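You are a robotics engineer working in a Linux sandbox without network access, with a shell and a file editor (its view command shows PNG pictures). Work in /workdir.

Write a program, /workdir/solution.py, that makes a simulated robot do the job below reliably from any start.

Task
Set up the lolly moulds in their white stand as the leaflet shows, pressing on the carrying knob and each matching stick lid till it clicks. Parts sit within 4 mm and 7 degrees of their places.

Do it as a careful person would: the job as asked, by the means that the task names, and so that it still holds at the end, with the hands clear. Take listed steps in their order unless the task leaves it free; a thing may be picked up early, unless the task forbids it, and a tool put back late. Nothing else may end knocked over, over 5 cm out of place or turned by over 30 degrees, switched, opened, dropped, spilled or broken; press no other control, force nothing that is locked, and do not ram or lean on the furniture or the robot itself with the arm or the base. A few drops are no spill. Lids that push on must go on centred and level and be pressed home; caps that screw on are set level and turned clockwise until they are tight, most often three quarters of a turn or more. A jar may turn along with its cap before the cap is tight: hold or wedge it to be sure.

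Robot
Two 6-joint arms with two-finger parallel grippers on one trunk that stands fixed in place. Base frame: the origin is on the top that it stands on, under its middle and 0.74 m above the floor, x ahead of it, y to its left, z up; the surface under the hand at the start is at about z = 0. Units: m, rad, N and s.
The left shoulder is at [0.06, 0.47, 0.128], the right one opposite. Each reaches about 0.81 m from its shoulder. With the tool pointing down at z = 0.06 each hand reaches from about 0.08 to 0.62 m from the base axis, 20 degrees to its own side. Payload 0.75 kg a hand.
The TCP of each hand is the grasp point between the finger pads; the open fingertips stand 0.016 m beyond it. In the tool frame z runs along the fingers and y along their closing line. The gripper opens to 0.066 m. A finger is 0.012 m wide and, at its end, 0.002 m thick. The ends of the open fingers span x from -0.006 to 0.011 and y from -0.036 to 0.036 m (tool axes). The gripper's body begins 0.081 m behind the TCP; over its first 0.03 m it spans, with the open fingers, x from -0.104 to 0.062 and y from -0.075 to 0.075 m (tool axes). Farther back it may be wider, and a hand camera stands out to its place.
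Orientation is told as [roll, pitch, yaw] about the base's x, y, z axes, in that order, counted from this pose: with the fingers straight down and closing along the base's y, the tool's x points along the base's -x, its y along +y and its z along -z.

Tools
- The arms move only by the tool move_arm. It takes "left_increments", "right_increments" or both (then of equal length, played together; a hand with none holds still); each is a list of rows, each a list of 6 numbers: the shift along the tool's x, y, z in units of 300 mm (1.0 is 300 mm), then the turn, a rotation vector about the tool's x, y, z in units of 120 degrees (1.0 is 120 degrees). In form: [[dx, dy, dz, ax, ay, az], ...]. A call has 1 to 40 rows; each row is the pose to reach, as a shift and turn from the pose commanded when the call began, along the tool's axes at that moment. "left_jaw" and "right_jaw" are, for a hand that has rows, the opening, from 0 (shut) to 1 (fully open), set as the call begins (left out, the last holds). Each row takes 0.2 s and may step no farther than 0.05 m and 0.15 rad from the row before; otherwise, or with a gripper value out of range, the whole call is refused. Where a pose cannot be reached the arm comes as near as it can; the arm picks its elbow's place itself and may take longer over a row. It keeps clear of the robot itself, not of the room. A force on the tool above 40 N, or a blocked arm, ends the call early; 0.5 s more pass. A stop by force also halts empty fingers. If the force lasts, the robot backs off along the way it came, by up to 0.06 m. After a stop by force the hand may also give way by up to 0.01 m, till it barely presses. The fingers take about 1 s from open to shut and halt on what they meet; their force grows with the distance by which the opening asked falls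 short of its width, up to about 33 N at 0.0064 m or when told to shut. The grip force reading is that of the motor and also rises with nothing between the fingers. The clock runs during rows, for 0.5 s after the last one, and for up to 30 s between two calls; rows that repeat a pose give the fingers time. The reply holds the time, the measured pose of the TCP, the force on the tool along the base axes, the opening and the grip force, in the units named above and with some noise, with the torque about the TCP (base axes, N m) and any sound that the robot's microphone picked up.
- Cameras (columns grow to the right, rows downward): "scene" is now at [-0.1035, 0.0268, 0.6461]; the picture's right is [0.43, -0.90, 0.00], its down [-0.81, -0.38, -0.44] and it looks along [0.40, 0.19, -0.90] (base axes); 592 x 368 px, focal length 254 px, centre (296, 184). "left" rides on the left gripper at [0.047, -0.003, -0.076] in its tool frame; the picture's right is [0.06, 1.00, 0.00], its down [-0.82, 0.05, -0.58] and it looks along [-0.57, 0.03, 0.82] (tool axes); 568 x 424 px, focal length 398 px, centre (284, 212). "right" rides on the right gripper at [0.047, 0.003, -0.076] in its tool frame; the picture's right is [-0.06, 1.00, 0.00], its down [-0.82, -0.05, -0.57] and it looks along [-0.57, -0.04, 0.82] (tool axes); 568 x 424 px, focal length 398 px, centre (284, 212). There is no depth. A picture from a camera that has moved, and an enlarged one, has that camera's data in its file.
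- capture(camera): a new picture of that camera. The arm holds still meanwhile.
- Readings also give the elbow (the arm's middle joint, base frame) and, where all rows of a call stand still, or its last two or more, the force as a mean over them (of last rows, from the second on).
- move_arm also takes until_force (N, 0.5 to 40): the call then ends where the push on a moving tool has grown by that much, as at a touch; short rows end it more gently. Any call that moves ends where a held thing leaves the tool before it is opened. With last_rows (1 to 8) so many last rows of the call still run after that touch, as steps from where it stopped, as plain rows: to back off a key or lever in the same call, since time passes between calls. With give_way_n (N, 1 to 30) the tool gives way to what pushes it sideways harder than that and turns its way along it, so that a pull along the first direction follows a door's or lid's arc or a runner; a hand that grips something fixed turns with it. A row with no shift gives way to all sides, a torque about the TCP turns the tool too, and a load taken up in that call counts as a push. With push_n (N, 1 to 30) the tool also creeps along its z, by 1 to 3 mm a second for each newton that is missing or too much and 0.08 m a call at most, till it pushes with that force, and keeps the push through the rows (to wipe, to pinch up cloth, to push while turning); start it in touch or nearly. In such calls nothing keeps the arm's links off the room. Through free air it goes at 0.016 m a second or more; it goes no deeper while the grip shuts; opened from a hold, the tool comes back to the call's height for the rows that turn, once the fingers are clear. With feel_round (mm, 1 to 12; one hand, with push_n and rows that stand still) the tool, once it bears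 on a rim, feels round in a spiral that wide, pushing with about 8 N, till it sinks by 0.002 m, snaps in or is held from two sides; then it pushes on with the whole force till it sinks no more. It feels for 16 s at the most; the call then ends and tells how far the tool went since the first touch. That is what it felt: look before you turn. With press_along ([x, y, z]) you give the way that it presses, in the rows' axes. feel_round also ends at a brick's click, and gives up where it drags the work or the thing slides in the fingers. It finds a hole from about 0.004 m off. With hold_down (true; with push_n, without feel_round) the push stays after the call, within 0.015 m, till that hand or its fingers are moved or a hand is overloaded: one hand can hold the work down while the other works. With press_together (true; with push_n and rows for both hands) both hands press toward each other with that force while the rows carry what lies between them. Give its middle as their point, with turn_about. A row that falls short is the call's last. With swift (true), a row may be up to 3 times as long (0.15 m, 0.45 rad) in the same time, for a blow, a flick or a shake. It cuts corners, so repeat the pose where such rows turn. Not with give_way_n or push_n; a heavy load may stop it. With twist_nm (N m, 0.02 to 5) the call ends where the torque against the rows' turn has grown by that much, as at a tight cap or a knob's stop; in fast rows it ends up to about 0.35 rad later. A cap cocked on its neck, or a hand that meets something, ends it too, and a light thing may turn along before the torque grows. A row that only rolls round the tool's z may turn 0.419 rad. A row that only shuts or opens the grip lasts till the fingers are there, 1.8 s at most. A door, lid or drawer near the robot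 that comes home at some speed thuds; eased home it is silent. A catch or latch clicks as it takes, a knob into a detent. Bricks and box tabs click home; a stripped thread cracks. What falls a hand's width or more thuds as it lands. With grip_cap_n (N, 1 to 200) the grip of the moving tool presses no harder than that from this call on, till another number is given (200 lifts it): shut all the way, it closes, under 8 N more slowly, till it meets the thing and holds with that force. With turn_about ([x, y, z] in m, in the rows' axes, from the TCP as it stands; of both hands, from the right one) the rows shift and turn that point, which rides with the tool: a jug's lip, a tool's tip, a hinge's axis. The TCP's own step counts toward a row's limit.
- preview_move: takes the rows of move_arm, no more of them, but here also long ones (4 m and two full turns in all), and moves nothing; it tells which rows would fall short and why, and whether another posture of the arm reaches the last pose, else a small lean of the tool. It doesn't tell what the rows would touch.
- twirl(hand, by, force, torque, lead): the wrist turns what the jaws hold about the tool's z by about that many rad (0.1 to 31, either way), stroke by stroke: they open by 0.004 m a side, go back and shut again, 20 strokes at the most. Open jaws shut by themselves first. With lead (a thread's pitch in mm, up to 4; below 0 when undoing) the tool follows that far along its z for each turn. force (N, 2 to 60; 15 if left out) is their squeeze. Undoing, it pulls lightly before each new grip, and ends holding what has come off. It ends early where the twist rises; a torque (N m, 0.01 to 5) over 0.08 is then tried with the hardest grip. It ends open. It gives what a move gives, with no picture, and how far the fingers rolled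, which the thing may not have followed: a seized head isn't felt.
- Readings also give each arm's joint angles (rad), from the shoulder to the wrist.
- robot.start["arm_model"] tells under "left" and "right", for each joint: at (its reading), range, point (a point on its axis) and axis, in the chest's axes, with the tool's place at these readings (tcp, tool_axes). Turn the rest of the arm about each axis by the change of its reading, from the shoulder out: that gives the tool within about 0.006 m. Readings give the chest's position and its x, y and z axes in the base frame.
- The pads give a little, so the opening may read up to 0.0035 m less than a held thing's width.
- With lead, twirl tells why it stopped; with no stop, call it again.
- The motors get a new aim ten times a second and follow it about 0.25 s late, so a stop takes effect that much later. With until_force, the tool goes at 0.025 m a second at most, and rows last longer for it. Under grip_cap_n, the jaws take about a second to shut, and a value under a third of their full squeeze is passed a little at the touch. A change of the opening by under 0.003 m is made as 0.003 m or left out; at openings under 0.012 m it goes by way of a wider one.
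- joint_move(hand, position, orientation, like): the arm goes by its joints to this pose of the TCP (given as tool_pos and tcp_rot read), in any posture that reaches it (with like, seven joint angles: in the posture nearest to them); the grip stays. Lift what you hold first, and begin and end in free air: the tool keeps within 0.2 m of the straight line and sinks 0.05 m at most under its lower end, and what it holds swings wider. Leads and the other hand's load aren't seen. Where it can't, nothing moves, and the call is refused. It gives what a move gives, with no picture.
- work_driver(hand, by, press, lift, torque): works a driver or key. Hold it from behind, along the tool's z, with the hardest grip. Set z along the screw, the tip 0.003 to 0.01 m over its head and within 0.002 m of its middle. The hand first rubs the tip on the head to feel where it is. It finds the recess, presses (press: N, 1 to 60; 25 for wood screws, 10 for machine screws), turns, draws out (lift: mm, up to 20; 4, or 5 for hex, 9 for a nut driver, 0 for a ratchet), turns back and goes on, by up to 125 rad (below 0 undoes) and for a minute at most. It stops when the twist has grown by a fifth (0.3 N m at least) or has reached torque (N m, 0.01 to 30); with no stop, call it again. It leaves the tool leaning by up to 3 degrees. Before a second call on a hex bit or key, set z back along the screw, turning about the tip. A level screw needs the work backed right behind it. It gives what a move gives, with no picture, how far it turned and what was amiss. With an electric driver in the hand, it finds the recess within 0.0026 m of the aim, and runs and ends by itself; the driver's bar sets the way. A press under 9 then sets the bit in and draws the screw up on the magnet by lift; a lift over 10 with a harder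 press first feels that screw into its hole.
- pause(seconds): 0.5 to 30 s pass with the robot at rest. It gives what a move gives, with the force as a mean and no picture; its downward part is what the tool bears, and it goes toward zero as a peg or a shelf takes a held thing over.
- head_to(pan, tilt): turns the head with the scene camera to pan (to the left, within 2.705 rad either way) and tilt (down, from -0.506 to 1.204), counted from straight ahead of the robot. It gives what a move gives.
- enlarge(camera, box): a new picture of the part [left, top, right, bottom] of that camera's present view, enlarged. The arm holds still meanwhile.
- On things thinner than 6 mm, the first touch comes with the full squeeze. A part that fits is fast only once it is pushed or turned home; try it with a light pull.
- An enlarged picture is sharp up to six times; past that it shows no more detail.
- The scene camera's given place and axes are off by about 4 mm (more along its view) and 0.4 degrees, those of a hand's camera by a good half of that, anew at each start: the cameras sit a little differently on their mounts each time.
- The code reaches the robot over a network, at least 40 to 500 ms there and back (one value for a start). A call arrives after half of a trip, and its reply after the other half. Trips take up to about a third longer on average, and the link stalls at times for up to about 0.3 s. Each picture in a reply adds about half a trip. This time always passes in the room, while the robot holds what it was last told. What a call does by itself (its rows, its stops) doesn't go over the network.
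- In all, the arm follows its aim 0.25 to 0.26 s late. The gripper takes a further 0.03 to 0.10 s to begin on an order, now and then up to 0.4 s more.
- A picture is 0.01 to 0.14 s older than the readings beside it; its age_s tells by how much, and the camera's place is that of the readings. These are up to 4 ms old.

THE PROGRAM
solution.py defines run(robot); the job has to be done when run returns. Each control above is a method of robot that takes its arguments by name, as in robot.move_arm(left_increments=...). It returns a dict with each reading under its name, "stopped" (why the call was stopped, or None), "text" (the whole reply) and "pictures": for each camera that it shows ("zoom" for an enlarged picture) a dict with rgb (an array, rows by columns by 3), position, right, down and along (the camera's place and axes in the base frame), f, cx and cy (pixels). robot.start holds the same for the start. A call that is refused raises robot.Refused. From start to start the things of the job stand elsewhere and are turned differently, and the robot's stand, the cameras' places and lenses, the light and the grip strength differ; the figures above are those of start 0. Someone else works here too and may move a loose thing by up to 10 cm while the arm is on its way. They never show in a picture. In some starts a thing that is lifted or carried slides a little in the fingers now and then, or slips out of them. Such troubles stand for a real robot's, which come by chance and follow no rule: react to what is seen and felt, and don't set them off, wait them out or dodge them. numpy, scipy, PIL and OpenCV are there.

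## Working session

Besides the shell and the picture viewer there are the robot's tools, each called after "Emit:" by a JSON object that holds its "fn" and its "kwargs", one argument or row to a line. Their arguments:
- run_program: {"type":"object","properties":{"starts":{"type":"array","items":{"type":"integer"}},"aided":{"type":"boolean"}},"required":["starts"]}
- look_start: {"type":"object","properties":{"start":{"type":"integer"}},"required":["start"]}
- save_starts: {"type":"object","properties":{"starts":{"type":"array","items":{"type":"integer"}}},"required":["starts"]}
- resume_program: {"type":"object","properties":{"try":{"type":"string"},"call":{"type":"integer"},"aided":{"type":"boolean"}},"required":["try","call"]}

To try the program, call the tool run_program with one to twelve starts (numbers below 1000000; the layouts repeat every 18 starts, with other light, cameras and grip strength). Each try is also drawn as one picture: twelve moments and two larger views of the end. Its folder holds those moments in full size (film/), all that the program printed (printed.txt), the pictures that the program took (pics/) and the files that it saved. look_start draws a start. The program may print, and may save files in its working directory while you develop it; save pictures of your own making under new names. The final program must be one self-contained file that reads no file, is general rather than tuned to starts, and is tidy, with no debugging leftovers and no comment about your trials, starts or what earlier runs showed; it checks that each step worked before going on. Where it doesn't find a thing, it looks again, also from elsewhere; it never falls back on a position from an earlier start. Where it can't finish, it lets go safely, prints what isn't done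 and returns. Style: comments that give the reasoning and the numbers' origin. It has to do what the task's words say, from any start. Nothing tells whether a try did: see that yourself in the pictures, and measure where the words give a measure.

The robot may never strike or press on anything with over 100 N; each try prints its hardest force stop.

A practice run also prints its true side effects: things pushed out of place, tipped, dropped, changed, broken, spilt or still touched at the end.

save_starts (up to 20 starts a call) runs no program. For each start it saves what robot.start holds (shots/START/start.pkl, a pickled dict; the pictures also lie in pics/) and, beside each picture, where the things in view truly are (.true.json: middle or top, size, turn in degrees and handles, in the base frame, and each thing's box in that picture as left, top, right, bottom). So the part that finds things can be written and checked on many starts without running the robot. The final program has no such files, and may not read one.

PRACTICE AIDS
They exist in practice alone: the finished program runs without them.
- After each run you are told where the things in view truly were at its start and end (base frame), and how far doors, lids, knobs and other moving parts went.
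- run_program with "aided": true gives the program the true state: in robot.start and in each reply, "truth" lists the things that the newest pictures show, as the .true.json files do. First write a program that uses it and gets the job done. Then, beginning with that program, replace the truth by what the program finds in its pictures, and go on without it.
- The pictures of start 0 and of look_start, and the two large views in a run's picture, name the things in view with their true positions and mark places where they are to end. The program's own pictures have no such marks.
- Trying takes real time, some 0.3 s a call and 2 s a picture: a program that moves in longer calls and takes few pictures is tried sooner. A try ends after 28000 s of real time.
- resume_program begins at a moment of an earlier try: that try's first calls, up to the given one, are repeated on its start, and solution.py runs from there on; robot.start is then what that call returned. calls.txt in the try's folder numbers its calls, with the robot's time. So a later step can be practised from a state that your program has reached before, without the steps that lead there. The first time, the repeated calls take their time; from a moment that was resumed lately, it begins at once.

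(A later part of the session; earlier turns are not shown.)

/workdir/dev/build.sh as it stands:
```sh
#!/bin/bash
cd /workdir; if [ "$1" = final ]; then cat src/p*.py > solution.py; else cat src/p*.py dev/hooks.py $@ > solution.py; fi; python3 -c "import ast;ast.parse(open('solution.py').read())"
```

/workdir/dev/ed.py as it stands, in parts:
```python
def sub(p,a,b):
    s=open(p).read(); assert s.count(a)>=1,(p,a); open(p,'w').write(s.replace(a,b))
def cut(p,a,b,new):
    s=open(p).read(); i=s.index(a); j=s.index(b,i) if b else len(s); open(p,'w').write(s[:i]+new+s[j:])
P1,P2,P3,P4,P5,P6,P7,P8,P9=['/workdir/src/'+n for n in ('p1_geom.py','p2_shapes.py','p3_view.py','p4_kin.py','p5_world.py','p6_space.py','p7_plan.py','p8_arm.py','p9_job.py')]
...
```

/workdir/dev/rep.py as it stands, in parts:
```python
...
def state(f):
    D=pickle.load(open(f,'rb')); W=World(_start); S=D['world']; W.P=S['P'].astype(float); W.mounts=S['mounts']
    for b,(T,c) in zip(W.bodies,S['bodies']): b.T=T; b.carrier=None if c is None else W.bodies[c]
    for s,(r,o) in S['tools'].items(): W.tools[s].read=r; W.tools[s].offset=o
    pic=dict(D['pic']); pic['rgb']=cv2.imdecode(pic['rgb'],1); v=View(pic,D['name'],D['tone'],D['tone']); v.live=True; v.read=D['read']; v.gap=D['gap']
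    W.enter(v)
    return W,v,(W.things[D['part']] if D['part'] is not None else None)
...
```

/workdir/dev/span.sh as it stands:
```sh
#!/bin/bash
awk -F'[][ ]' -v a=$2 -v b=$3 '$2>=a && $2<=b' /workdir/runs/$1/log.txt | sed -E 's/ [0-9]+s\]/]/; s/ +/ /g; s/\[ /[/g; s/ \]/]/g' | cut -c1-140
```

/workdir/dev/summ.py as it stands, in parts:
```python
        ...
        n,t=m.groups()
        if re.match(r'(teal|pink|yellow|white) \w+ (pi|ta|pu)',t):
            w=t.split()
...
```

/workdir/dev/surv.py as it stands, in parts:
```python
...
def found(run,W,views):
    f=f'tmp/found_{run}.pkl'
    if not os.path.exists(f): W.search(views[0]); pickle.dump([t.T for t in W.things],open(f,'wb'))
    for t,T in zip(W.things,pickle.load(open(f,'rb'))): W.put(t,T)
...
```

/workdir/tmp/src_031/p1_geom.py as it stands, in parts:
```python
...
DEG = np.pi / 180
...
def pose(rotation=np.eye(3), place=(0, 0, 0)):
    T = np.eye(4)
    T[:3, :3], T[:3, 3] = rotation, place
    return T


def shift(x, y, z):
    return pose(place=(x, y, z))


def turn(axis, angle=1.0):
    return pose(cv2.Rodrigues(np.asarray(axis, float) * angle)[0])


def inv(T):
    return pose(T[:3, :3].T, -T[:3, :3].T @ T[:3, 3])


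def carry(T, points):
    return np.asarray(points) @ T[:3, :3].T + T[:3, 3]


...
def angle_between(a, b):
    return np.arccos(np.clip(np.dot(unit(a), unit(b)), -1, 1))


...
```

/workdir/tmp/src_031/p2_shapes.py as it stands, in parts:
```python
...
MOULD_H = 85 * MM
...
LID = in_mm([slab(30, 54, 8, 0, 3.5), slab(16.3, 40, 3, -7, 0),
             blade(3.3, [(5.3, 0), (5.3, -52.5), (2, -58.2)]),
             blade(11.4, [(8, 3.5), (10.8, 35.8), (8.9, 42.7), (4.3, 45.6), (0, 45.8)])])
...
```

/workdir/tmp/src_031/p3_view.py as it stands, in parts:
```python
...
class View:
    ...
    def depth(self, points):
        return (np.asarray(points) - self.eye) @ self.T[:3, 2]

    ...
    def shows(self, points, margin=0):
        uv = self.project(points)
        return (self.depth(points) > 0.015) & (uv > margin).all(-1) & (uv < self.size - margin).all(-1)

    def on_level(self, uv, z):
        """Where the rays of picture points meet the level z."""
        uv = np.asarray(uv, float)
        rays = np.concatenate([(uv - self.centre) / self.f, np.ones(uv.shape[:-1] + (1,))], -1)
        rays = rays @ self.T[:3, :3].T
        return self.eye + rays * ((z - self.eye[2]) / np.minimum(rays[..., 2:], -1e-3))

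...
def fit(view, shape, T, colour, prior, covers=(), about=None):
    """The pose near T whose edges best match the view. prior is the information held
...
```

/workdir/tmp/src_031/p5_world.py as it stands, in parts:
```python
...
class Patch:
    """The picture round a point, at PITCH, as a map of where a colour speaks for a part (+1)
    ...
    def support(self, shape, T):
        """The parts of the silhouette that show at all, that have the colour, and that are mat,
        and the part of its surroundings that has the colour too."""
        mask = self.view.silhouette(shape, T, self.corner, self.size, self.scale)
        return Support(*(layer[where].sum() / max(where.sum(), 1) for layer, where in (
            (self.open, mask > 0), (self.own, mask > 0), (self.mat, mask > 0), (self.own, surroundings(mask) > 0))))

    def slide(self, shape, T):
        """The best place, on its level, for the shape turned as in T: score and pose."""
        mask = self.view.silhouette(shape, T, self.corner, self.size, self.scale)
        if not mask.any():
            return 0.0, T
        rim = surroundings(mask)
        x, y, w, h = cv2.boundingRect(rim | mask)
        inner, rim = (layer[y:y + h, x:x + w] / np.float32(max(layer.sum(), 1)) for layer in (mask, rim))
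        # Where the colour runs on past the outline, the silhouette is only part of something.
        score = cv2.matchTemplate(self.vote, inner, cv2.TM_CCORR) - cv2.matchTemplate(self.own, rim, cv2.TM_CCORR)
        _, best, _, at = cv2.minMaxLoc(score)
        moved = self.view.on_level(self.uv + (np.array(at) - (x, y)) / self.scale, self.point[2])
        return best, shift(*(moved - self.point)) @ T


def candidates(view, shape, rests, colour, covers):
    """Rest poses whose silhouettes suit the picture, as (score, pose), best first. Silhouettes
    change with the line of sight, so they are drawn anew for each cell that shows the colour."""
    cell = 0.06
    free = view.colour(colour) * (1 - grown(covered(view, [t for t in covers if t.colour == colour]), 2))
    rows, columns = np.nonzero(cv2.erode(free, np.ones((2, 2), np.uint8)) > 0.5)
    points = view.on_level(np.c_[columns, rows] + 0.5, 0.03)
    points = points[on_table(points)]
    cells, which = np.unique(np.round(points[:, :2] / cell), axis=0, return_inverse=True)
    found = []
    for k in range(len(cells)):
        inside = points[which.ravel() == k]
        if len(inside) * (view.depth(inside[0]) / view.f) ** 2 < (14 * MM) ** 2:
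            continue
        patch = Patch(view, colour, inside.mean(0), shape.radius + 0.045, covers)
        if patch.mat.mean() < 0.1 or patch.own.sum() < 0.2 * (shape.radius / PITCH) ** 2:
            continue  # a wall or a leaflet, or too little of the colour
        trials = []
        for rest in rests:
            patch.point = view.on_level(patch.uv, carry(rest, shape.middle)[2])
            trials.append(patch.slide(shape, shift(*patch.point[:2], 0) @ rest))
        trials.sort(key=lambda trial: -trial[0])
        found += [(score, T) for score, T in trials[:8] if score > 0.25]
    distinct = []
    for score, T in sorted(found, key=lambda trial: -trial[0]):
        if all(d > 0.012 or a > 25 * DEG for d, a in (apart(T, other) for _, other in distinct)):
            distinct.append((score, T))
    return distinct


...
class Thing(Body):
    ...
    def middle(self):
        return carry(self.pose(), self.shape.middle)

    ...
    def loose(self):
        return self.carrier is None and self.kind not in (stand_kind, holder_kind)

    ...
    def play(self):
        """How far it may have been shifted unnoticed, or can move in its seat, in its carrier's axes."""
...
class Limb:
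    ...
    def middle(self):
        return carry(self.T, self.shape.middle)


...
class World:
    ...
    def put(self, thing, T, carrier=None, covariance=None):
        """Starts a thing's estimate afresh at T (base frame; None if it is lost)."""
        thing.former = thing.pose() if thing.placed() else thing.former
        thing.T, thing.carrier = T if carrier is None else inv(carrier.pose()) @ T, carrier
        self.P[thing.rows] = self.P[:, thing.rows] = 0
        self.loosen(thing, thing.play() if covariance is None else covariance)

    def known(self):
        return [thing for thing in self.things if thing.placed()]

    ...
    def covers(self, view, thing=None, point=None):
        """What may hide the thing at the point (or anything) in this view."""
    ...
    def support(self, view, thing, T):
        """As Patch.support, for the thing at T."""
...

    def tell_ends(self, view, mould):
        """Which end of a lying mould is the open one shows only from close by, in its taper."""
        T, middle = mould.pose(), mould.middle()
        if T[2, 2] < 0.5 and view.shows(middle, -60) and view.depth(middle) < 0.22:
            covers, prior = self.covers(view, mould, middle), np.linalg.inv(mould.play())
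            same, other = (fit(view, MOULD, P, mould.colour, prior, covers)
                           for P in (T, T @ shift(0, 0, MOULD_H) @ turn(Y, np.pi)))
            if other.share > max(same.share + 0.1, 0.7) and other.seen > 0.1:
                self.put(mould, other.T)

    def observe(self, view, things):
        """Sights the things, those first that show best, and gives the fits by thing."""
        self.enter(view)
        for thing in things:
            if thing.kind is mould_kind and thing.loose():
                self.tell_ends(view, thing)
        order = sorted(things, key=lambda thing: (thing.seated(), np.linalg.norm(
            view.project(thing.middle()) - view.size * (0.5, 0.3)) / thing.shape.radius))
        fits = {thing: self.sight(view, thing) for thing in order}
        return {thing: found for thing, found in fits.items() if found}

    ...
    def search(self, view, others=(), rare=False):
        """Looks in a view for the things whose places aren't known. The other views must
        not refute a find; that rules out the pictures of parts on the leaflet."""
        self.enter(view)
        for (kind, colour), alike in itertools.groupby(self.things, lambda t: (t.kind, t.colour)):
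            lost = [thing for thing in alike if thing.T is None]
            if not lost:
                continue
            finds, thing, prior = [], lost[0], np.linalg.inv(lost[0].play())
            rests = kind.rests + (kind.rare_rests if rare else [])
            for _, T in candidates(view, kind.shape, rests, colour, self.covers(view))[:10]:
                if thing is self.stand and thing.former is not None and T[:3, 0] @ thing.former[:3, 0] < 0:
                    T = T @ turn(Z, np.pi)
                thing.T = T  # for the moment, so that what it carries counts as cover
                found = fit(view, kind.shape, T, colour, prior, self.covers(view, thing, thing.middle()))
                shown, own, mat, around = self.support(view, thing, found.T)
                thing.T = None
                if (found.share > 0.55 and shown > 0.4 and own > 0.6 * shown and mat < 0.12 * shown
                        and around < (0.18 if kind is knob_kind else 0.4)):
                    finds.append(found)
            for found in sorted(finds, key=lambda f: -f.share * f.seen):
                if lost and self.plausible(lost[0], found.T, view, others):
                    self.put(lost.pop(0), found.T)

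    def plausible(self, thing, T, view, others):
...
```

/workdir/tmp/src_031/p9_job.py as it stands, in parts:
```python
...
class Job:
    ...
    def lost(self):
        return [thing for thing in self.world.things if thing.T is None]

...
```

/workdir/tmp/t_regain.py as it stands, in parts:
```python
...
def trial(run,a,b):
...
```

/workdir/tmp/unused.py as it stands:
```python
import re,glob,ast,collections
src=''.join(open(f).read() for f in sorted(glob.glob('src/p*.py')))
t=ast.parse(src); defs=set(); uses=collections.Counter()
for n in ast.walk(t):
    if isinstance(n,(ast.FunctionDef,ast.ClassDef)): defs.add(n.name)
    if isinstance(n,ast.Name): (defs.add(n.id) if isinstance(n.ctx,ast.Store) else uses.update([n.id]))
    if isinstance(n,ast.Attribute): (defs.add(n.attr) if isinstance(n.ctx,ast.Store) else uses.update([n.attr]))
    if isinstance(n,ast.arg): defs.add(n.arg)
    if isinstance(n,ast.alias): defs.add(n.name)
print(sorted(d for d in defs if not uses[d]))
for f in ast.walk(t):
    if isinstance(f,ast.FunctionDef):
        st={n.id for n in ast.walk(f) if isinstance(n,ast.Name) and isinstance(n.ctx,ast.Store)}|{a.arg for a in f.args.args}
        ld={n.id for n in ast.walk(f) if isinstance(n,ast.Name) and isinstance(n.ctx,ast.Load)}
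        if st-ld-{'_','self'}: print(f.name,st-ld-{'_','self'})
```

View /workdir/tmp/a.png

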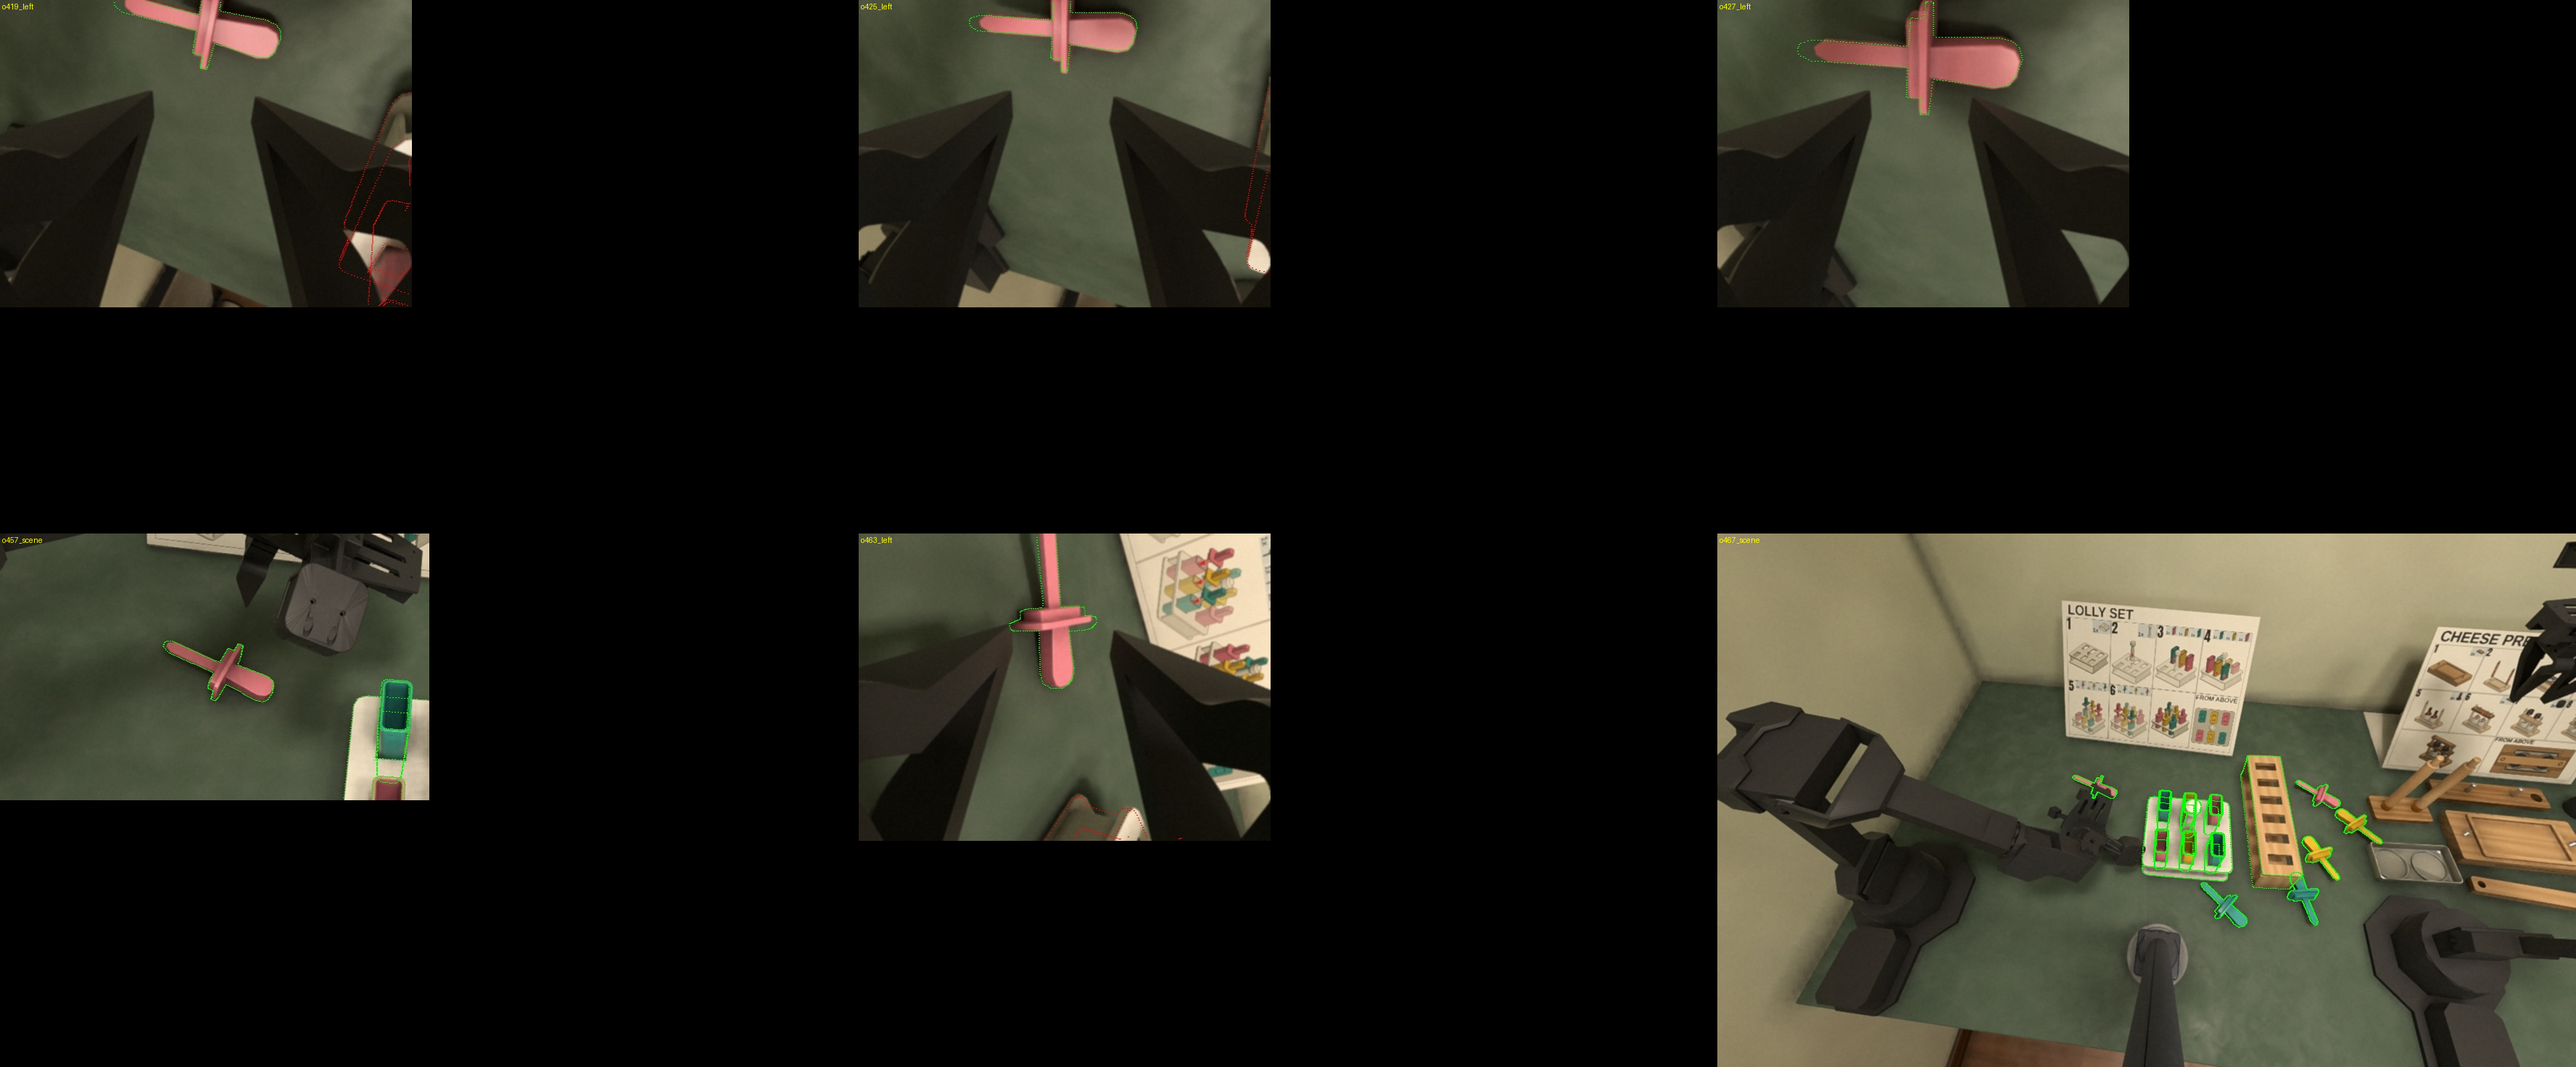

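```bash
cd /workdir; cat dev/rep.py; cat dev/ed.py; dev/span.sh 031_start89 440 520 | grep -v " mv " | cut -c1-160 | head -70;  dev/span.sh 031_start89 750 800 | grep -v " mv " | cut -c1-160 | head -50
```

```text
import sys; sys.path[:0]=['dev']
from lib import *
_start=pickle.load(open('/workdir/shots/0/start.pkl','rb'))
def state(f):
    D=pickle.load(open(f,'rb')); W=World(_start); S=D['world']; W.P=S['P'].astype(float); W.mounts=S['mounts']
    for b,(T,c) in zip(W.bodies,S['bodies']): b.T=T; b.carrier=None if c is None else W.bodies[c]
    for s,(r,o) in S['tools'].items(): W.tools[s].read=r; W.tools[s].offset=o
    pic=dict(D['pic']); pic['rgb']=cv2.imdecode(pic['rgb'],1); v=View(pic,D['name'],D['tone'],D['tone']); v.live=True; v.read=D['read']; v.gap=D['gap']
    W.enter(v)
    return W,v,(W.things[D['part']] if D['part'] is not None else None)
def crop(W,v,part,things,k=3,r=70,at=None):
    im=canvas(v,k)
    for t in things:
        if t.T is not None: draw(v,t.shape,t.pose(),im,(0,255,0) if t is part else (255,0,0))
    u=(v.project(part.pose()[:3,3] if at is None else at)*k).astype(int); r*=k
    im=cv2.copyMakeBorder(im,r,r,r,r,0); u=np.clip(u,0,v.size*k)
    return im[u[1]:u[1]+2*r,u[0]:u[0]+2*r]
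if __name__=='__main__':
    ims=[]
    for f in sys.argv[2:]:
        W,v,part=state(f'runs/{sys.argv[1]}/s{int(f):03d}.pkl'); W.observe(v,W.known()); ims.append(crop(W,v,part,[part,W.stand],r=55))
    save(ims,4)
def sub(p,a,b):
    s=open(p).read(); assert s.count(a)>=1,(p,a); open(p,'w').write(s.replace(a,b))
def cut(p,a,b,new):
    s=open(p).read(); i=s.index(a); j=s.index(b,i) if b else len(s); open(p,'w').write(s[:i]+new+s[j:])
P1,P2,P3,P4,P5,P6,P7,P8,P9=['/workdir/src/'+n for n in ('p1_geom.py','p2_shapes.py','p3_view.py','p4_kin.py','p5_world.py','p6_space.py','p7_plan.py','p8_arm.py','p9_job.py')]
H='/workdir/dev/hooks.py'
[445] DIP True [3.6 2.7 7.] -> [2.3 3.4 -2.4] n 3 F [-2.1 0.9 1.5]
[446] SINK True [-2.9 -2.4 -4.9] -> [-2.9 -2.4 -4.9] n 0 at [3.8 -2.6 3.5] tilt [2.2 5.] yaw -0.3 F [-4.4 4.2 0.8]
[447] look left 4 pink lid: 0.86 [-1.3 -0.1 -0.6][-0.2 -1.5 -1.9]
[448] look scene 11 S pink lid: 0.73 [0.8 -0.1 -0.5][0.3 1.7 0.2]
[448] ENTERED pink lid 12 at [4.5 -2. 4.1] tilt [0.2 3.7] yaw 0.7
[449] before press [-8.2 8.1 -1.3] at [-3.1 2.8 2.7] tilt [-2.6 -0.9] yaw -0.5 False
[450] press F [-2.1 1.5 9.5] at [-2.2 3.4 1.9] tilt [-2.4 -1.5] yaw -0.4 
[451] reply None F [0.2 -1.9 14.3] {'heard': 'snap'}
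[451] press F [0.2 -1.9 14.3] at [-2.2 3.9 0.7] tilt [-2.5 -1.7] yaw -0.1 CLICK
[453] jaws l 0.034 -> 34.1
[455] look left 5 pink lid: 0.91 [-0. 0.1 0.1][-0.3 0.2 -0.4]
[459] look scene 14 S pink lid: 0.86 [0. 0. 0.1][0. -0.1 -0.]
[459] yellow lid piR(z-27 w11 a90 c1.0 out2) [470. -142. 16.]
[462] look right 1 yellow lid LOST
[462] SETBACK the yellow lid isn't where it was
[466] look scene 13 S 
[466] search scene [('yellow lid', array([440., -233., 29.]))]
[466] yellow lid piR(z-2 w10 a90 c2.5) [440. -233. 29.]
[468] look right 3 yellow lid: unseen
[469] look scene 4 yellow lid: 0.90 [-0.4 0.7 -0.1][-0. 4.6 -3.3]
[471] look right 3 yellow lid: unseen
[474] jaws r 0 -> 0.0
[474] SETBACK the fingers shut to 0 mm on the yellow lid
[475] jaws r 0.025 -> 25.1
[480] look scene 14 S yellow lid: 0.90 [0.2 -0.1 -0.2][-0.3 -0.1 -0.1]
[480] yellow lid piR(z-2 w10 a90 c2.5) [440. -232. 29.]
[482] look right 1 yellow lid: 0.59 MOVED [3.4 0.9 1.1][-6.7 7.4 -0.1]
[482] SETBACK the yellow lid has been moved
[486] look scene 14 S yellow lid: 0.86 MOVED [-3.3 -0.5 -1.1][5. -6.1 -1.7]
[486] yellow lid piR(z-2 w10 a90 c4.9 out2) [440. -232. 29.]
[488] look right 2 yellow lid: 0.67 [-0.1 -0.3 -0.7][2.3 -3. 3.1]
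[490] look right 1 yellow lid: 0.68 MOVED [1. -1.6 -3.1][6.2 -10.4 9.3]
[493] jaws r 0 -> 0.0
[493] SETBACK the fingers shut to 0 mm on the yellow lid
[494] jaws r 0.025 -> 25.1
[499] look scene 13 S yellow lid: unseen
[499] yellow lid piR(z-2 w10 a90 c4.0) [441. -234. 24.]
[501] look right 4 yellow lid: unseen
[502] look scene 4 yellow lid: 0.91 MOVED [1.6 0.3 0.2][-6.6 11.8 -10.]
[502] SETBACK the yellow lid has been moved
[506] look scene 14 S yellow lid: 0.92 [0.2 -0.1 -0.1][-0.1 -0. -0.]
[506] yellow lid piR(z-2 w10 a90 c5.2) [231. 184. 16.]
[508] look right 2 S yellow lid: 0.99 [-0. -0. 0.1][0. -0. 0.]
[510] look right 2 S yellow lid: 1.00 [-0. -0. 0.1][0.1 -0.1 0.]
[513] jaws r 0 -> 9.9
[515] look right 2 S yellow lid: 0.98 [-1.2 0.1 -0.4][-0.4 1. -0.]
[515] yellow lid taL(z17 w11 a0 c3.4) [199. 155. 57.]
[517] look right 7 yellow lid: 0.63 [-0.2 0.2 0.4][-0.2 -0.3 -0.4]
[518] look scene 6 S yellow lid: 0.98 [-0.4 0.1 0.2][-0.1 0.6 0.]
[518] regain yellow lid True [0.1 0.4 -0.] [-0.1 0.1 -0.3]
[520] look right 7 yellow lid: 0.65 [-0.4 0.1 0.3][-0. -0.6 -0.4]
[750] look left 5 S teal lid: 0.96 [-0.1 -0.1 -0.][0.3 -0.2 0.8]
[751] look scene 5 S teal lid: unseen
[751] regain teal lid False [0. 0. 0.] [0. 0. 0.]
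[751] ENTERED teal lid 94 at [1.4 -2.4 2.9] tilt [1.5 0.8] yaw -3.3
[752] before press [-1.7 2. 0.4] at [-3.1 1.8 2.1] tilt [0.7 -2.5] yaw -0.7 False
[753] press F [-0.4 -0.8 10.5] at [-2.9 2.2 1.7] tilt [0.8 -2.6] yaw -0.4 
[754] press F [-3.1 4.6 14.] at [-2.7 2.3 1.1] tilt [0.8 -2.9] yaw 0.0 
[755] reply None F [-2.7 5.9 17.2] {'heard': 'snap'}
[755] press F [-2.7 5.9 17.2] at [-3.1 2.6 0.5] tilt [1. -3.] yaw 0.0 CLICK
[757] jaws l 0.025 -> 24.8
[759] look left 6 S teal lid: 0.94 [-0. -0.3 -0.1][-0.5 -0.1 -0.6]
[763] look scene 9 S teal lid: 0.90 [-0.1 -0.1 0.2][-0. 0.2 0.1]
[763] yellow lid piR(z-2 w10 a90 c5.5) [443. -234. 25.]
[766] look right 1 yellow lid: 0.64 MOVED [1. 2. 1.2][-6.9 8.7 -1.8]
[766] SETBACK the yellow lid has been moved
[770] look scene 12 S yellow lid: 0.89 MOVED [-1.5 -1.4 -0.6][3.6 -7.9 -1.2]
[770] yellow lid piR(z-2 w10 a90 c7.3) [442. -233. 26.]
[772] look right 1 yellow lid: 0.70 [-2.2 1. 1.8][2.7 -2.1 3.]
[774] look right 1 yellow lid: 0.66 MOVED [0.8 -1.3 -2.6][6.7 -9.6 9.]
[777] jaws r 0 -> 0.0
[777] SETBACK the fingers shut to 0 mm on the yellow lid
[778] jaws r 0.025 -> 25.1
[783] look scene 11 S yellow lid: unseen
[783] yellow lid piR(z-2 w10 a90 c4.7) [442. -234. 24.]
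[785] look right 3 yellow lid: 0.63 MOVED [6.9 -2.3 -0.9][0.7 -23.7 18.9]
[785] SETBACK the yellow lid has been moved
[789] look scene 13 S yellow lid: 0.75 [-1.1 -1.6 -3.8][-0.1 3.2 -1.9]
[789] yellow lid piR(z-2 w10 a90 c4.5) [448. -238. 19.]
[791] look right 2 yellow lid: 0.84 MOVED [0.8 0.6 -0.4][10.5 -3.1 -1.2]
[791] SETBACK the yellow lid has been moved
[795] look scene 12 S yellow lid: 0.67 [0.6 0.4 0.8][-0.5 4.4 -0.9]
[795] yellow lid piR(z-2 w10 a90 c5.0) [450. -237. 18.]
[797] look right 3 yellow lid: 0.84 [-0.4 -0.4 -0.2][0.3 -7. 1.7]
[799] look right 2 yellow lid: 0.90 MOVED [-0.6 0.2 -0.3][2.5 -28.5 6.8]
```

```bash
cd /workdir; cat dev/lib.py | head -40; cat > tmp/t1.py <<'E'
import sys; sys.path[:0]=['dev']
from rep import *
for f,name in (('031_start91/s417','pink lid'),('031_start91/s448','pink lid'),('031_start91/s501','pink lid'),('031_start89/s466','yellow lid')):
    W,v,part=state(f'runs/{f}.pkl'); W.observe(v,W.known())
    thing=[t for t in W.things if t.T is None][0]; kind=thing.kind; colour=thing.colour
    print(f,thing); prior=np.linalg.inv(thing.play())
    for sc,T in candidates(v,kind.shape,kind.rests+kind.rare_rests,colour,W.covers(v))[:14]:
        thing.T=T; found=fit(v,kind.shape,T,colour,prior,W.covers(v,thing,thing.middle())); s=W.support(v,thing,found.T); thing.T=None
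        print('  %.2f'%sc,(carry(T,LID.middle)*1000).round(),T[2,:3].round(2),'share %.2f seen %.3f'%(found.share,found.seen),np.round(s,2),(carry(found.T,LID.middle)*1000).round(),found.T[2,:3].round(2))
E
OMP_NUM_THREADS=1 python3 tmp/t1.py
```

```text
import sys,glob,os,json,pickle
_here=os.path.dirname(os.path.abspath(__file__))
for _f in sorted(glob.glob(_here+'/../src/p*.py')): exec(compile(open(_f).read(),_f,'exec'))
def load(png):
    j=json.load(open(png[:-4]+'.json'))
    p={k:(np.array(v) if isinstance(v,list) else v) for k,v in j.items()}
    p['rgb']=cv2.imread(png)[:,:,::-1].copy()
    return p
def truth_pose(t,mid):
    T=turn(Z,t['yaw']*DEG)@turn(Y,t['tilt']*DEG)
    T[:3,3]=np.array(t['centre'])-T[:3,:3]@mid
    return T
def canvas(v,k=1):
    im=v.rgb.clip(0,255).astype(np.uint8)
    return cv2.resize(im,None,fx=k,fy=k,interpolation=cv2.INTER_CUBIC) if k!=1 else im.copy()
def draw(v,shape,T,im,col=(255,0,0)):
    k=im.shape[1]/v.size[0]
    P,_,_,s=shape.outline(carry(inv(T),v.eye))
    W=carry(T,P); ok=v.depth(W)>0.01
    for (u,w),q in zip(v.project(W[ok])*k,s[ok]):
        if 1<=u<im.shape[1] and 0<=w<im.shape[0]: im[int(w),int(u)]=col if q else (0,0,255); im[int(w),int(u)-1]=col if q else (0,0,255)
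    return im
def save(ims,cols=1,name='tmp/a.png'):
    h=max(i.shape[0] for i in ims); w=max(i.shape[1] for i in ims); rows=(len(ims)+cols-1)//cols
    W=np.zeros((h*rows,w*cols,3),np.uint8)
    for k,i in enumerate(ims): W[(k//cols)*h:(k//cols)*h+i.shape[0],(k%cols)*w:(k%cols)*w+i.shape[1]]=i
    cv2.imwrite(name,W[:,:,::-1])
np.set_printoptions(precision=2,suppress=True,linewidth=170)
031_start91/s417 pink lid
  0.96 [332. 171.  29.] [ 0.    0.92 -0.39] share 0.80 seen 0.291 [1.   0.96 0.01 0.  ] [333. 172.  29.] [-0.19  0.9  -0.4 ]
  0.85 [340. 174.  17.] [-0.98  0.   -0.21] share 0.76 seen 0.276 [1.   0.96 0.   0.  ] [341. 174.  16.] [-0.98 -0.02 -0.22]
  0.73 [343. 174.  13.] [-0.97  0.    0.22] share 0.60 seen 0.200 [1.   0.92 0.03 0.01] [342. 175.  15.] [-0.99 -0.13  0.01]
  0.59 [332. 165.  23.] [0.   0.92 0.39] share 0.52 seen 0.154 [1.   0.86 0.07 0.11] [333. 166.  24.] [0.08 0.96 0.27]
031_start91/s448 pink lid
  0.96 [332. 171.  29.] [ 0.    0.92 -0.39] share 0.81 seen 0.292 [1.   0.96 0.01 0.  ] [333. 172.  29.] [-0.19  0.9  -0.4 ]
  0.85 [340. 174.  17.] [-0.98  0.   -0.21] share 0.76 seen 0.276 [1.   0.96 0.   0.  ] [341. 174.  16.] [-0.97 -0.02 -0.22]
  0.73 [343. 174.  13.] [-0.97  0.    0.22] share 0.60 seen 0.203 [1.   0.93 0.02 0.  ] [342. 175.  15.] [-0.99 -0.11 -0.01]
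  0.59 [330. 161.  23.] [0.   0.92 0.39] share 0.47 seen 0.129 [1.   0.83 0.08 0.12] [332. 162.  23.] [-0.02  0.93  0.36]
031_start91/s501 pink lid
  0.95 [338. 172.  17.] [-0.98  0.   -0.21] share 0.76 seen 0.275 [1.   0.97 0.   0.  ] [337. 172.  16.] [-0.98  0.02 -0.2 ]
  0.88 [329. 171.  29.] [ 0.    0.92 -0.39] share 0.86 seen 0.301 [1.   0.96 0.01 0.  ] [330. 170.  29.] [-0.13  0.84 -0.52]
  0.75 [338. 170.  13.] [-0.97  0.    0.22] share 0.69 seen 0.239 [1.   0.93 0.02 0.01] [338. 171.  15.] [-0.99  0.11 -0.03]
  0.60 [328. 161.  23.] [0.   0.92 0.39] share 0.47 seen 0.131 [1.   0.85 0.09 0.11] [329. 165.  24.] [-0.08  0.95  0.29]
  0.56 [324. 160.  23.] [0.   0.92 0.39] share 0.59 seen 0.222 [1.   0.83 0.09 0.15] [324. 161.  24.] [-0.15  0.94  0.31]
031_start89/s466 yellow lid
  0.93 [ 440. -233.   29.] [ 0.    0.92 -0.39] share 0.86 seen 0.306 [1.   0.96 0.01 0.01] [ 440. -233.   29.] [ 0.08  0.88 -0.48]
  0.90 [ 450. -237.   17.] [-0.98  0.   -0.21] share 0.86 seen 0.306 [1.   0.97 0.   0.01] [ 451. -238.   17.] [-0.98  0.01 -0.22]
  0.70 [ 454. -236.   13.] [-0.97  0.    0.22] share 0.70 seen 0.239 [1.   0.93 0.03 0.02] [ 452. -237.   15.] [-1.   -0.04 -0.02]
  0.55 [ 442. -222.   23.] [0.   0.92 0.39] share 0.59 seen 0.176 [1.   0.82 0.13 0.11] [ 442. -225.   24.] [0.16 0.96 0.22]
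  0.55 [ 447. -223.   17.] [-0.98  0.   -0.21] share 0.40 seen 0.114 [1.   0.83 0.12 0.15] [ 449. -224.   18.] [-0.94 -0.11 -0.32]
  0.54 [ 449. -226.   13.] [-0.97  0.    0.22] share 0.42 seen 0.145 [1.   0.8  0.15 0.1 ] [ 449. -226.   14.] [-0.99  0.03  0.14]
  0.54 [ 439. -222.   23.] [0.   0.92 0.39] share 0.57 seen 0.201 [0.99 0.81 0.14 0.14] [ 438. -220.   22.] [0.16 0.89 0.43]
  0.25 [621. -16.  29.] [ 0.    0.92 -0.39] share 0.29 seen 0.098 [1.   0.45 0.   0.03] [619. -15.  28.] [-0.03  0.92 -0.4 ]
```

```bash
cd /workdir; cat > tmp/e1.py <<'E'
import sys; sys.path[:0]=['dev']
from ed import *
sub(P5,'''        return best, shift(*(moved - self.point)) @ T

''','''        return best, shift(*(moved - self.point)) @ T

    def ranked(self, shape, rests):
        """The shape slid to its best place in each of the rest poses, best first."""
        trials = []
        for rest in rests:
            self.point = self.view.on_level(self.uv, carry(rest, shape.middle)[2])
            trials.append(self.slide(shape, shift(*self.point[:2], 0) @ rest))
        return sorted(trials, key=lambda trial: -trial[0])

''')
cut(P5,'''        trials = []
        for rest in rests:
            patch.point''','''    distinct = []''','''        found += [(score, T) for score, T in patch.ranked(shape, rests)[:8] if score > 0.25]
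''')
cut(P5,'    def tell_ends(','    def observe(','''    def reconsider(self, view, thing):
        """How a part lies shows surely only from close by. From afar the two ends of a mould
        look alike, and so do a lid on the side of its plate and one on the end of it."""
        T, middle = thing.pose(), thing.middle()
        if T[2, 2] > 0.5 or not view.shows(middle, -60) or view.depth(middle) > 0.22:
            return
        covers, prior = self.covers(view, thing, middle), np.linalg.inv(thing.play())
        same = fit(view, thing.shape, T, thing.colour, prior, covers)
        if same.share > 0.9:
            return
        if thing.kind is mould_kind:
            others = [T @ shift(0, 0, MOULD_H) @ turn(Y, np.pi)]
        else:
            rests = [rest for rest in thing.kind.rests_on_mat if angle_between(rest[:2, 2], T[:2, 2]) < 30 * DEG]
            patch = Patch(view, thing.colour, middle, thing.shape.radius + 0.03, covers)
            others = [P for _, P in patch.ranked(thing.shape, rests)[:5]]
        other = max((fit(view, thing.shape, P, thing.colour, prior, covers) for P in others), key=lambda f: f.share)
        if other.share > max(same.share + 0.1, 0.7) and other.seen > 0.1:
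            self.put(thing, other.T)

''')
sub(P5,'''            if thing.kind is mould_kind and thing.loose():
                self.tell_ends(view, thing)''','''            if thing.kind in (mould_kind, lid_kind) and thing.loose():
                self.reconsider(view, thing)''')
sub(P5,'''                    finds.append(found)
            for found in sorted(finds, key=lambda f: -f.share * f.seen):
                if lost and self.plausible(lost[0], found.T, view, others):
                    self.put(lost.pop(0), found.T)
''','''                    # A rare rest has to explain clearly more than a usual one.
                    usual = any(np.allclose(T[2, :3], rest[2, :3]) for rest in kind.rests)
                    finds.append((found.share * found.seen * (1 if usual else 0.75), found.T))
            for _, T in sorted(finds, key=lambda find: -find[0]):
                if lost and self.plausible(lost[0], T, view, others):
                    self.put(lost.pop(0), T)
''')
E
python3 tmp/e1.py; grep -n "rests_on_mat" src/*.py
cat > tmp/t2.py <<'E'
import sys; sys.path[:0]=['dev']
from rep import *
import time
n=0; out=[]
for run in sys.argv[2:]:
  for f in sorted(glob.glob(f'runs/{run}/s*.pkl')):
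    if 'survey' in f: continue
    k=int(os.path.basename(f)[1:-4])
    if not glob.glob(f'runs/{run}/o{k:03d}_[lr]*.jpg'): continue
    W,v,part=state(f)
    for t in W.known():
        if t.kind is lid_kind and t.loose():
            T=t.T.copy(); t0=time.time(); W.reconsider(v,t); n+=1
            if not np.allclose(T,t.T):
                pr=np.linalg.inv(t.play()); cov=W.covers(v,t,t.middle())
                a=fit(v,LID,T,t.colour,pr,cov); b=fit(v,LID,t.T,t.colour,pr,cov)
                print(run,k,t,'TARGET' if t is part else '',(carry(T,LID.middle)*1000).round(),T[2,:3].round(2),'%.2f %.2f'%(a.share,a.seen),'->',(t.middle()*1000).round(),t.T[2,:3].round(2),'%.2f %.2f'%(b.share,b.seen),'%.2fs'%(time.time()-t0),flush=True)
print(n)
E
export OMP_NUM_THREADS=1; (timeout 500 python3 tmp/t2.py x 031_start91 031_start81 031_start83 031_start84 031_start85 031_start87 > tmp/t2a.txt 2>&1 &) ; timeout 500 python3 tmp/t2.py x 031_start89 031_start88 031_start90 031_start96 031_start97 031_start104 > tmp/t2b.txt 2>&1; sleep 5; cat tmp/t2a.txt tmp/t2b.txt
```

```text
src/p2_shapes.py:80:        self.rests_on_mat = [T for T in self.rests + self.rare_rests if carry(T, self.skin)[:, 2].min() < 3 * MM]
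src/p5_world.py:383:            rests = [rest for rest in thing.kind.rests_on_mat if angle_between(rest[:2, 2], T[:2, 2]) < 30 * DEG]
src/p7_plan.py:324:    for rest, spin in itertools.product(part.kind.rests_on_mat[::2], spins(part)):
031_start91 419 pink lid TARGET [333. 172.  29.] [-0.19  0.9  -0.4 ] 0.47 0.15 -> [340. 173.  17.] [-0.98 -0.02 -0.21] 0.82 0.23 0.11s
031_start91 425 pink lid TARGET [342. 171.  25.] [ 0.18  0.91 -0.36] 0.73 0.23 -> [339. 174.  18.] [-0.98  0.02 -0.21] 0.92 0.28 0.10s
031_start91 427 pink lid TARGET [342. 171.  26.] [ 0.24  0.89 -0.38] 0.52 0.18 -> [339. 174.  17.] [-0.98 -0.01 -0.22] 0.94 0.32 0.12s
031_start91 438 pink lid TARGET [343. 171.  26.] [ 0.24  0.89 -0.39] 0.24 0.07 -> [340. 176.  17.] [-0.97  0.02 -0.22] 0.95 0.18 0.10s
031_start91 450 pink lid TARGET [333. 172.  29.] [-0.19  0.9  -0.4 ] 0.64 0.16 -> [340. 176.  16.] [-0.97  0.05 -0.22] 0.94 0.23 0.10s
031_start91 456 pink lid TARGET [330. 173.  27.] [-0.01  0.89 -0.45] 0.22 0.07 -> [340. 175.  18.] [-0.98  0.01 -0.21] 0.92 0.23 0.10s
031_start91 463 pink lid TARGET [333. 171.  27.] [-0.36  0.81 -0.47] 0.41 0.13 -> [342. 175.  16.] [-0.98  0.03 -0.21] 0.97 0.31 0.12s
031_start91 469 pink lid TARGET [338. 173.  20.] [-0.38  0.89 -0.26] 0.28 0.09 -> [341. 173.  17.] [-0.98  0.01 -0.21] 0.98 0.32 0.13s
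031_start91 472 pink lid TARGET [338. 173.  19.] [-0.41  0.87 -0.27] 0.31 0.10 -> [339. 174.  17.] [-0.98  0.   -0.22] 0.98 0.29 0.12s
031_start91 496 pink lid TARGET [338. 172.  17.] [-0.43  0.85 -0.29] 0.48 0.07 -> [327. 174.  16.] [-0.97 -0.03 -0.25] 0.98 0.12 0.10s
031_start91 504 pink lid TARGET [330. 170.  29.] [-0.13  0.84 -0.52] 0.19 0.06 -> [334. 172.  14.] [-0.97  0.   -0.23] 0.98 0.24 0.10s
031_start91 510 pink lid TARGET [330. 170.  29.] [-0.13  0.84 -0.52] 0.24 0.09 -> [337. 173.  16.] [-0.97  0.02 -0.22] 0.97 0.35 0.10s
031_start91 517 pink lid TARGET [328. 169.  29.] [-0.32  0.76 -0.56] 0.38 0.12 -> [337. 172.  16.] [-0.98  0.02 -0.22] 0.96 0.32 0.10s
031_start91 523 pink lid TARGET [328. 171.  25.] [-0.33  0.87 -0.37] 0.68 0.17 -> [337. 172.  17.] [-0.98  0.03 -0.22] 0.97 0.24 0.10s
031_start91 525 pink lid TARGET [333. 171.  19.] [-0.39  0.86 -0.32] 0.63 0.20 -> [335. 173.  16.] [-0.98  0.05 -0.22] 0.99 0.30 0.12s
4384
031_start89 468 yellow lid TARGET [ 440. -233.   29.] [ 0.07  0.88 -0.47] 0.15 0.05 -> [ 449. -237.   18.] [-0.98  0.03 -0.21] 0.85 0.23 0.13s
031_start89 471 yellow lid TARGET [ 440. -232.   29.] [ 0.15  0.86 -0.48] 0.21 0.08 -> [ 449. -237.   17.] [-0.98  0.04 -0.21] 0.94 0.26 0.13s
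031_start89 482 yellow lid TARGET [ 440. -232.   29.] [ 0.15  0.86 -0.49] 0.59 0.18 -> [ 449. -237.   18.] [-0.98 -0.   -0.22] 0.98 0.28 0.12s
031_start89 488 yellow lid TARGET [ 440. -232.   29.] [ 0.17  0.84 -0.51] 0.70 0.18 -> [ 450. -237.   17.] [-0.97 -0.05 -0.22] 0.99 0.25 0.12s
031_start89 490 yellow lid TARGET [ 440. -232.   28.] [ 0.12  0.87 -0.47] 0.66 0.20 -> [ 449. -236.   17.] [-0.98 -0.02 -0.22] 0.99 0.30 0.15s
031_start89 501 yellow lid TARGET [ 441. -234.   24.] [-0.04  0.93 -0.36] 0.19 0.06 -> [ 449. -237.   18.] [-0.97  0.03 -0.23] 0.97 0.21 0.13s
031_start89 766 yellow lid TARGET [ 443. -234.   25.] [ 0.16  0.87 -0.46] 0.63 0.19 -> [ 448. -236.   18.] [-0.98 -0.   -0.22] 0.97 0.27 0.12s
031_start89 772 yellow lid TARGET [ 442. -233.   26.] [ 0.17  0.84 -0.51] 0.69 0.20 -> [ 448. -236.   17.] [-0.97 -0.05 -0.22] 0.98 0.28 0.11s
031_start89 774 yellow lid TARGET [ 440. -233.   27.] [ 0.14  0.87 -0.47] 0.66 0.21 -> [ 448. -236.   18.] [-0.98 -0.02 -0.22] 0.99 0.30 0.13s
031_start89 785 yellow lid TARGET [ 442. -234.   24.] [-0.01  0.94 -0.35] 0.61 0.18 -> [ 449. -237.   18.] [-0.98 -0.   -0.21] 0.89 0.27 0.12s
031_start89 791 yellow lid TARGET [ 448. -238.   19.] [-0.36  0.86 -0.36] 0.84 0.25 -> [ 449. -237.   17.] [-0.97  0.04 -0.23] 0.96 0.27 0.14s
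031_start89 797 yellow lid TARGET [ 450. -237.   18.] [-0.38  0.91 -0.19] 0.85 0.27 -> [ 448. -238.   17.] [-0.97 -0.03 -0.23] 0.96 0.30 0.13s
031_start88 304 pink lid  [219. 163.  15.] [-0.98 -0.01 -0.21] 0.85 0.26 -> [215. 161.  15.] [-0.98 -0.02 -0.2 ] 0.95 0.29 0.13s
031_start88 306 pink lid  [218. 163.  15.] [-0.98 -0.02 -0.21] 0.54 0.14 -> [215. 162.  17.] [-0.98 -0.   -0.21] 0.74 0.19 0.12s
4277
```

```bash
cd /workdir; grep -h "ENTERED" runs/031_*/log.txt | awk '{print $4,$5,$6}' | awk '{k=$2=="knob"?"knob":$2; c=int($3/15); h[k" "c]++} END{for(i in h) print i, h[i]}' | sort; grep -H "SETBACK" runs/031_*/log.txt | sed -E 's/.*SETBACK //; s/(teal|pink|yellow|white) //; s/[0-9]+ mm/N mm/' | sort | uniq -c | sort -rn; grep -H "find its opening" runs/031_*/log.txt; dev/span.sh 031_start89 655 751 | grep -v " mv " | cut -c1-150 | head -70
```

```text
knob 0 2
knob 1 8
knob 2 2
lid 0 26
lid 1 31
lid 2 13
lid 4 1
lid 6 1
mould 0 1
mould 1 64
mould 2 5
mould 3 1
mould 4 1
     11 the lid has been moved
      6 the fingers shut to N mm on the lid
      4 the lid isn't where it was
      2 a move of the right arm ended early (stopped in row 8 (right hand): the held thing left the tool; the commanded pose is now the measured one)
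      2 a move of the left arm ended early (left hand out of reach, approached as far as the arm can)
      1 the mould has swung between the pads
      1 the lid doesn't find its opening
      1 the knob has slid
      1 a move of the right arm ended early (stopped in row 6 (right hand): the held thing left the tool; the commanded pose is now the measured one)
      1 a move of the right arm ended early (stopped in row 11 (right hand): the held thing left the tool; the commanded pose is now the measured one)
runs/031_start96/log.txt:[866 2211s] SETBACK the yellow lid doesn't find its opening
[655] look scene 8 S teal lid: 0.75 [-0.1 -0.1 0.1][0. 0. 0.1]
[659] look left 5 S teal lid: 0.99 MOVED [0.1 0.1 5.3][-0.1 -0.3 -0.]
[660] look scene 5 S teal lid: 0.93 [-0.3 0.1 1.2][-0.3 1.4 -1.3]
[667] DIP False [2.5 3.2 9.1] -> [4.1 4.5 1.5] n 4 F [-3.9 7.6 5.4]
[673] SINK False [-3.9 -3.8 -0.3] -> [-2.9 -4.1 -0.6] n 3 at [3.6 4.1 7.3] tilt [-0.8 4.7] yaw 0.3 F [3.4 -1.4 9.6]
[677] RIGHT False [6.2 16.3 0.1] -> [7.3 17.1 -0.] n 3 at [0.8 3. 7.] tilt [-0.5 0.4] yaw -0.0 F [-0.9 2. 10.5]
[678] look left 5 S teal lid: 0.99 [-0.3 -0.1 -0.1][0.4 -0.8 0.5]
[679] look scene 7 S teal lid: 0.72 [0.1 0.2 -0.4][-0.1 -0.3 -0.1]
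[681] look left 6 S teal lid: 0.99 [-0.1 -0.1 -0.1][0.2 -0.3 0.3]
[682] look scene 7 S teal lid: 0.91 [0. 0.1 -0.][-0.1 0.1 -0.4]
[684] look left 5 S teal lid: 0.94 [-0. -0. -0.][0. -0.1 0.2]
[685] look scene 8 S teal lid: 0.84 [-0. -0. 0.][0. 0. 0.]
[693] DIP True [1.6 3. 5.1] -> [1.5 4.5 -1.5] n 4 F [0.2 -0.5 2.6]
[697] SINK False [-5.8 -0.3 -2.9] -> [-6.6 -0.6 -3.1] n 1 at [-7.3 -0.5 4.9] tilt [-1.8 -5.8] yaw -0.0 F [-3.8 0.2 9.9]
[701] RIGHT False [1.1 19.7 -1.9] -> [1.1 19.9 -2.4] n 3 at [-6.9 0.3 4.7] tilt [-1.7 0.4] yaw 0.1 F [-0.6 -1.3 15.2]
[702] look left 4 S teal lid: 0.97 [-0.3 -0.2 0.1][0.3 -0.7 0.1]
[703] look scene 8 S teal lid: 0.74 [-0.1 -0.1 0.2][0.1 0.1 0.1]
[705] look left 5 S teal lid: 0.99 [-0.1 0. -0.1][0.1 -0.4 0.1]
[706] look scene 8 S teal lid: 0.98 [0. -0.1 -0.1][0.1 -0. 0.1]
[708] look left 6 S teal lid: 0.97 [-0. 0.1 0.][-0.1 -0.1 0.1]
[709] look scene 7 S teal lid: unseen
[720] DIP False [2.7 3.8 6.3] -> [3.4 3.1 -1.] n 7 F [-2.2 3.3 3.6]
[725] SINK False [-2.4 0.8 0.1] -> [-2.7 0.1 0.3] n 2 at [-3. 0.1 7.6] tilt [-0.1 -4.9] yaw 1.1 F [0.2 6.3 8.5]
[729] RIGHT False [5.9 18.1 1.] -> [7.1 16.2 -0.1] n 3 at [-1. -3.7 6.9] tilt [-1.2 -0.9] yaw 0.5 F [-4.8 6.4 12.1]
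[730] look left 5 S teal lid: 0.99 [0.1 0.2 -0.1][-0.5 0.2 0.3]
[731] look scene 6 S teal lid: unseen
[733] look left 6 S teal lid: 1.00 [0. 0. -0.1][-0.1 0. -0.1]
[734] look scene 7 S teal lid: 0.91 [-0. -0.1 0.][0.1 0.1 -0.1]
[736] look left 4 S teal lid: 0.98 [0.1 0.1 0.][-0.1 0.2 0.1]
[737] look scene 6 S teal lid: 0.79 [-0. 0.3 0.2][-0.4 0.2 -1.7]
[746] DIP True [3.2 3.4 7.4] -> [5.4 4.1 -3.1] n 5 F [-5.6 8.7 0.5]
[749] SINK True [0.8 1.3 -4.8] -> [0.8 1.3 -4.8] n 0 at [0.2 1.5 2.9] tilt [-0.5 4.7] yaw -1.5 F [-5.3 1.1 1.4]
[750] look left 5 S teal lid: 0.96 [-0.1 -0.1 -0.][0.3 -0.2 0.8]
[751] look scene 5 S teal lid: unseen
[751] regain teal lid False [0. 0. 0.] [0. 0. 0.]
[751] ENTERED teal lid 94 at [1.4 -2.4 2.9] tilt [1.5 0.8] yaw -3.3
```

```bash
cd /workdir; awk 'length>120' src/p*.py; python3 tmp/unused.py; dev/build.sh; rm -rf tmp/src_032; cp -r src tmp/src_032; df -h /workdir | tail -1; du -sh runs
```

```text
['_', '__str__', 'numpy', 'run']
/dev/vda        252G   28G   54G  35% /
26G	runs
```

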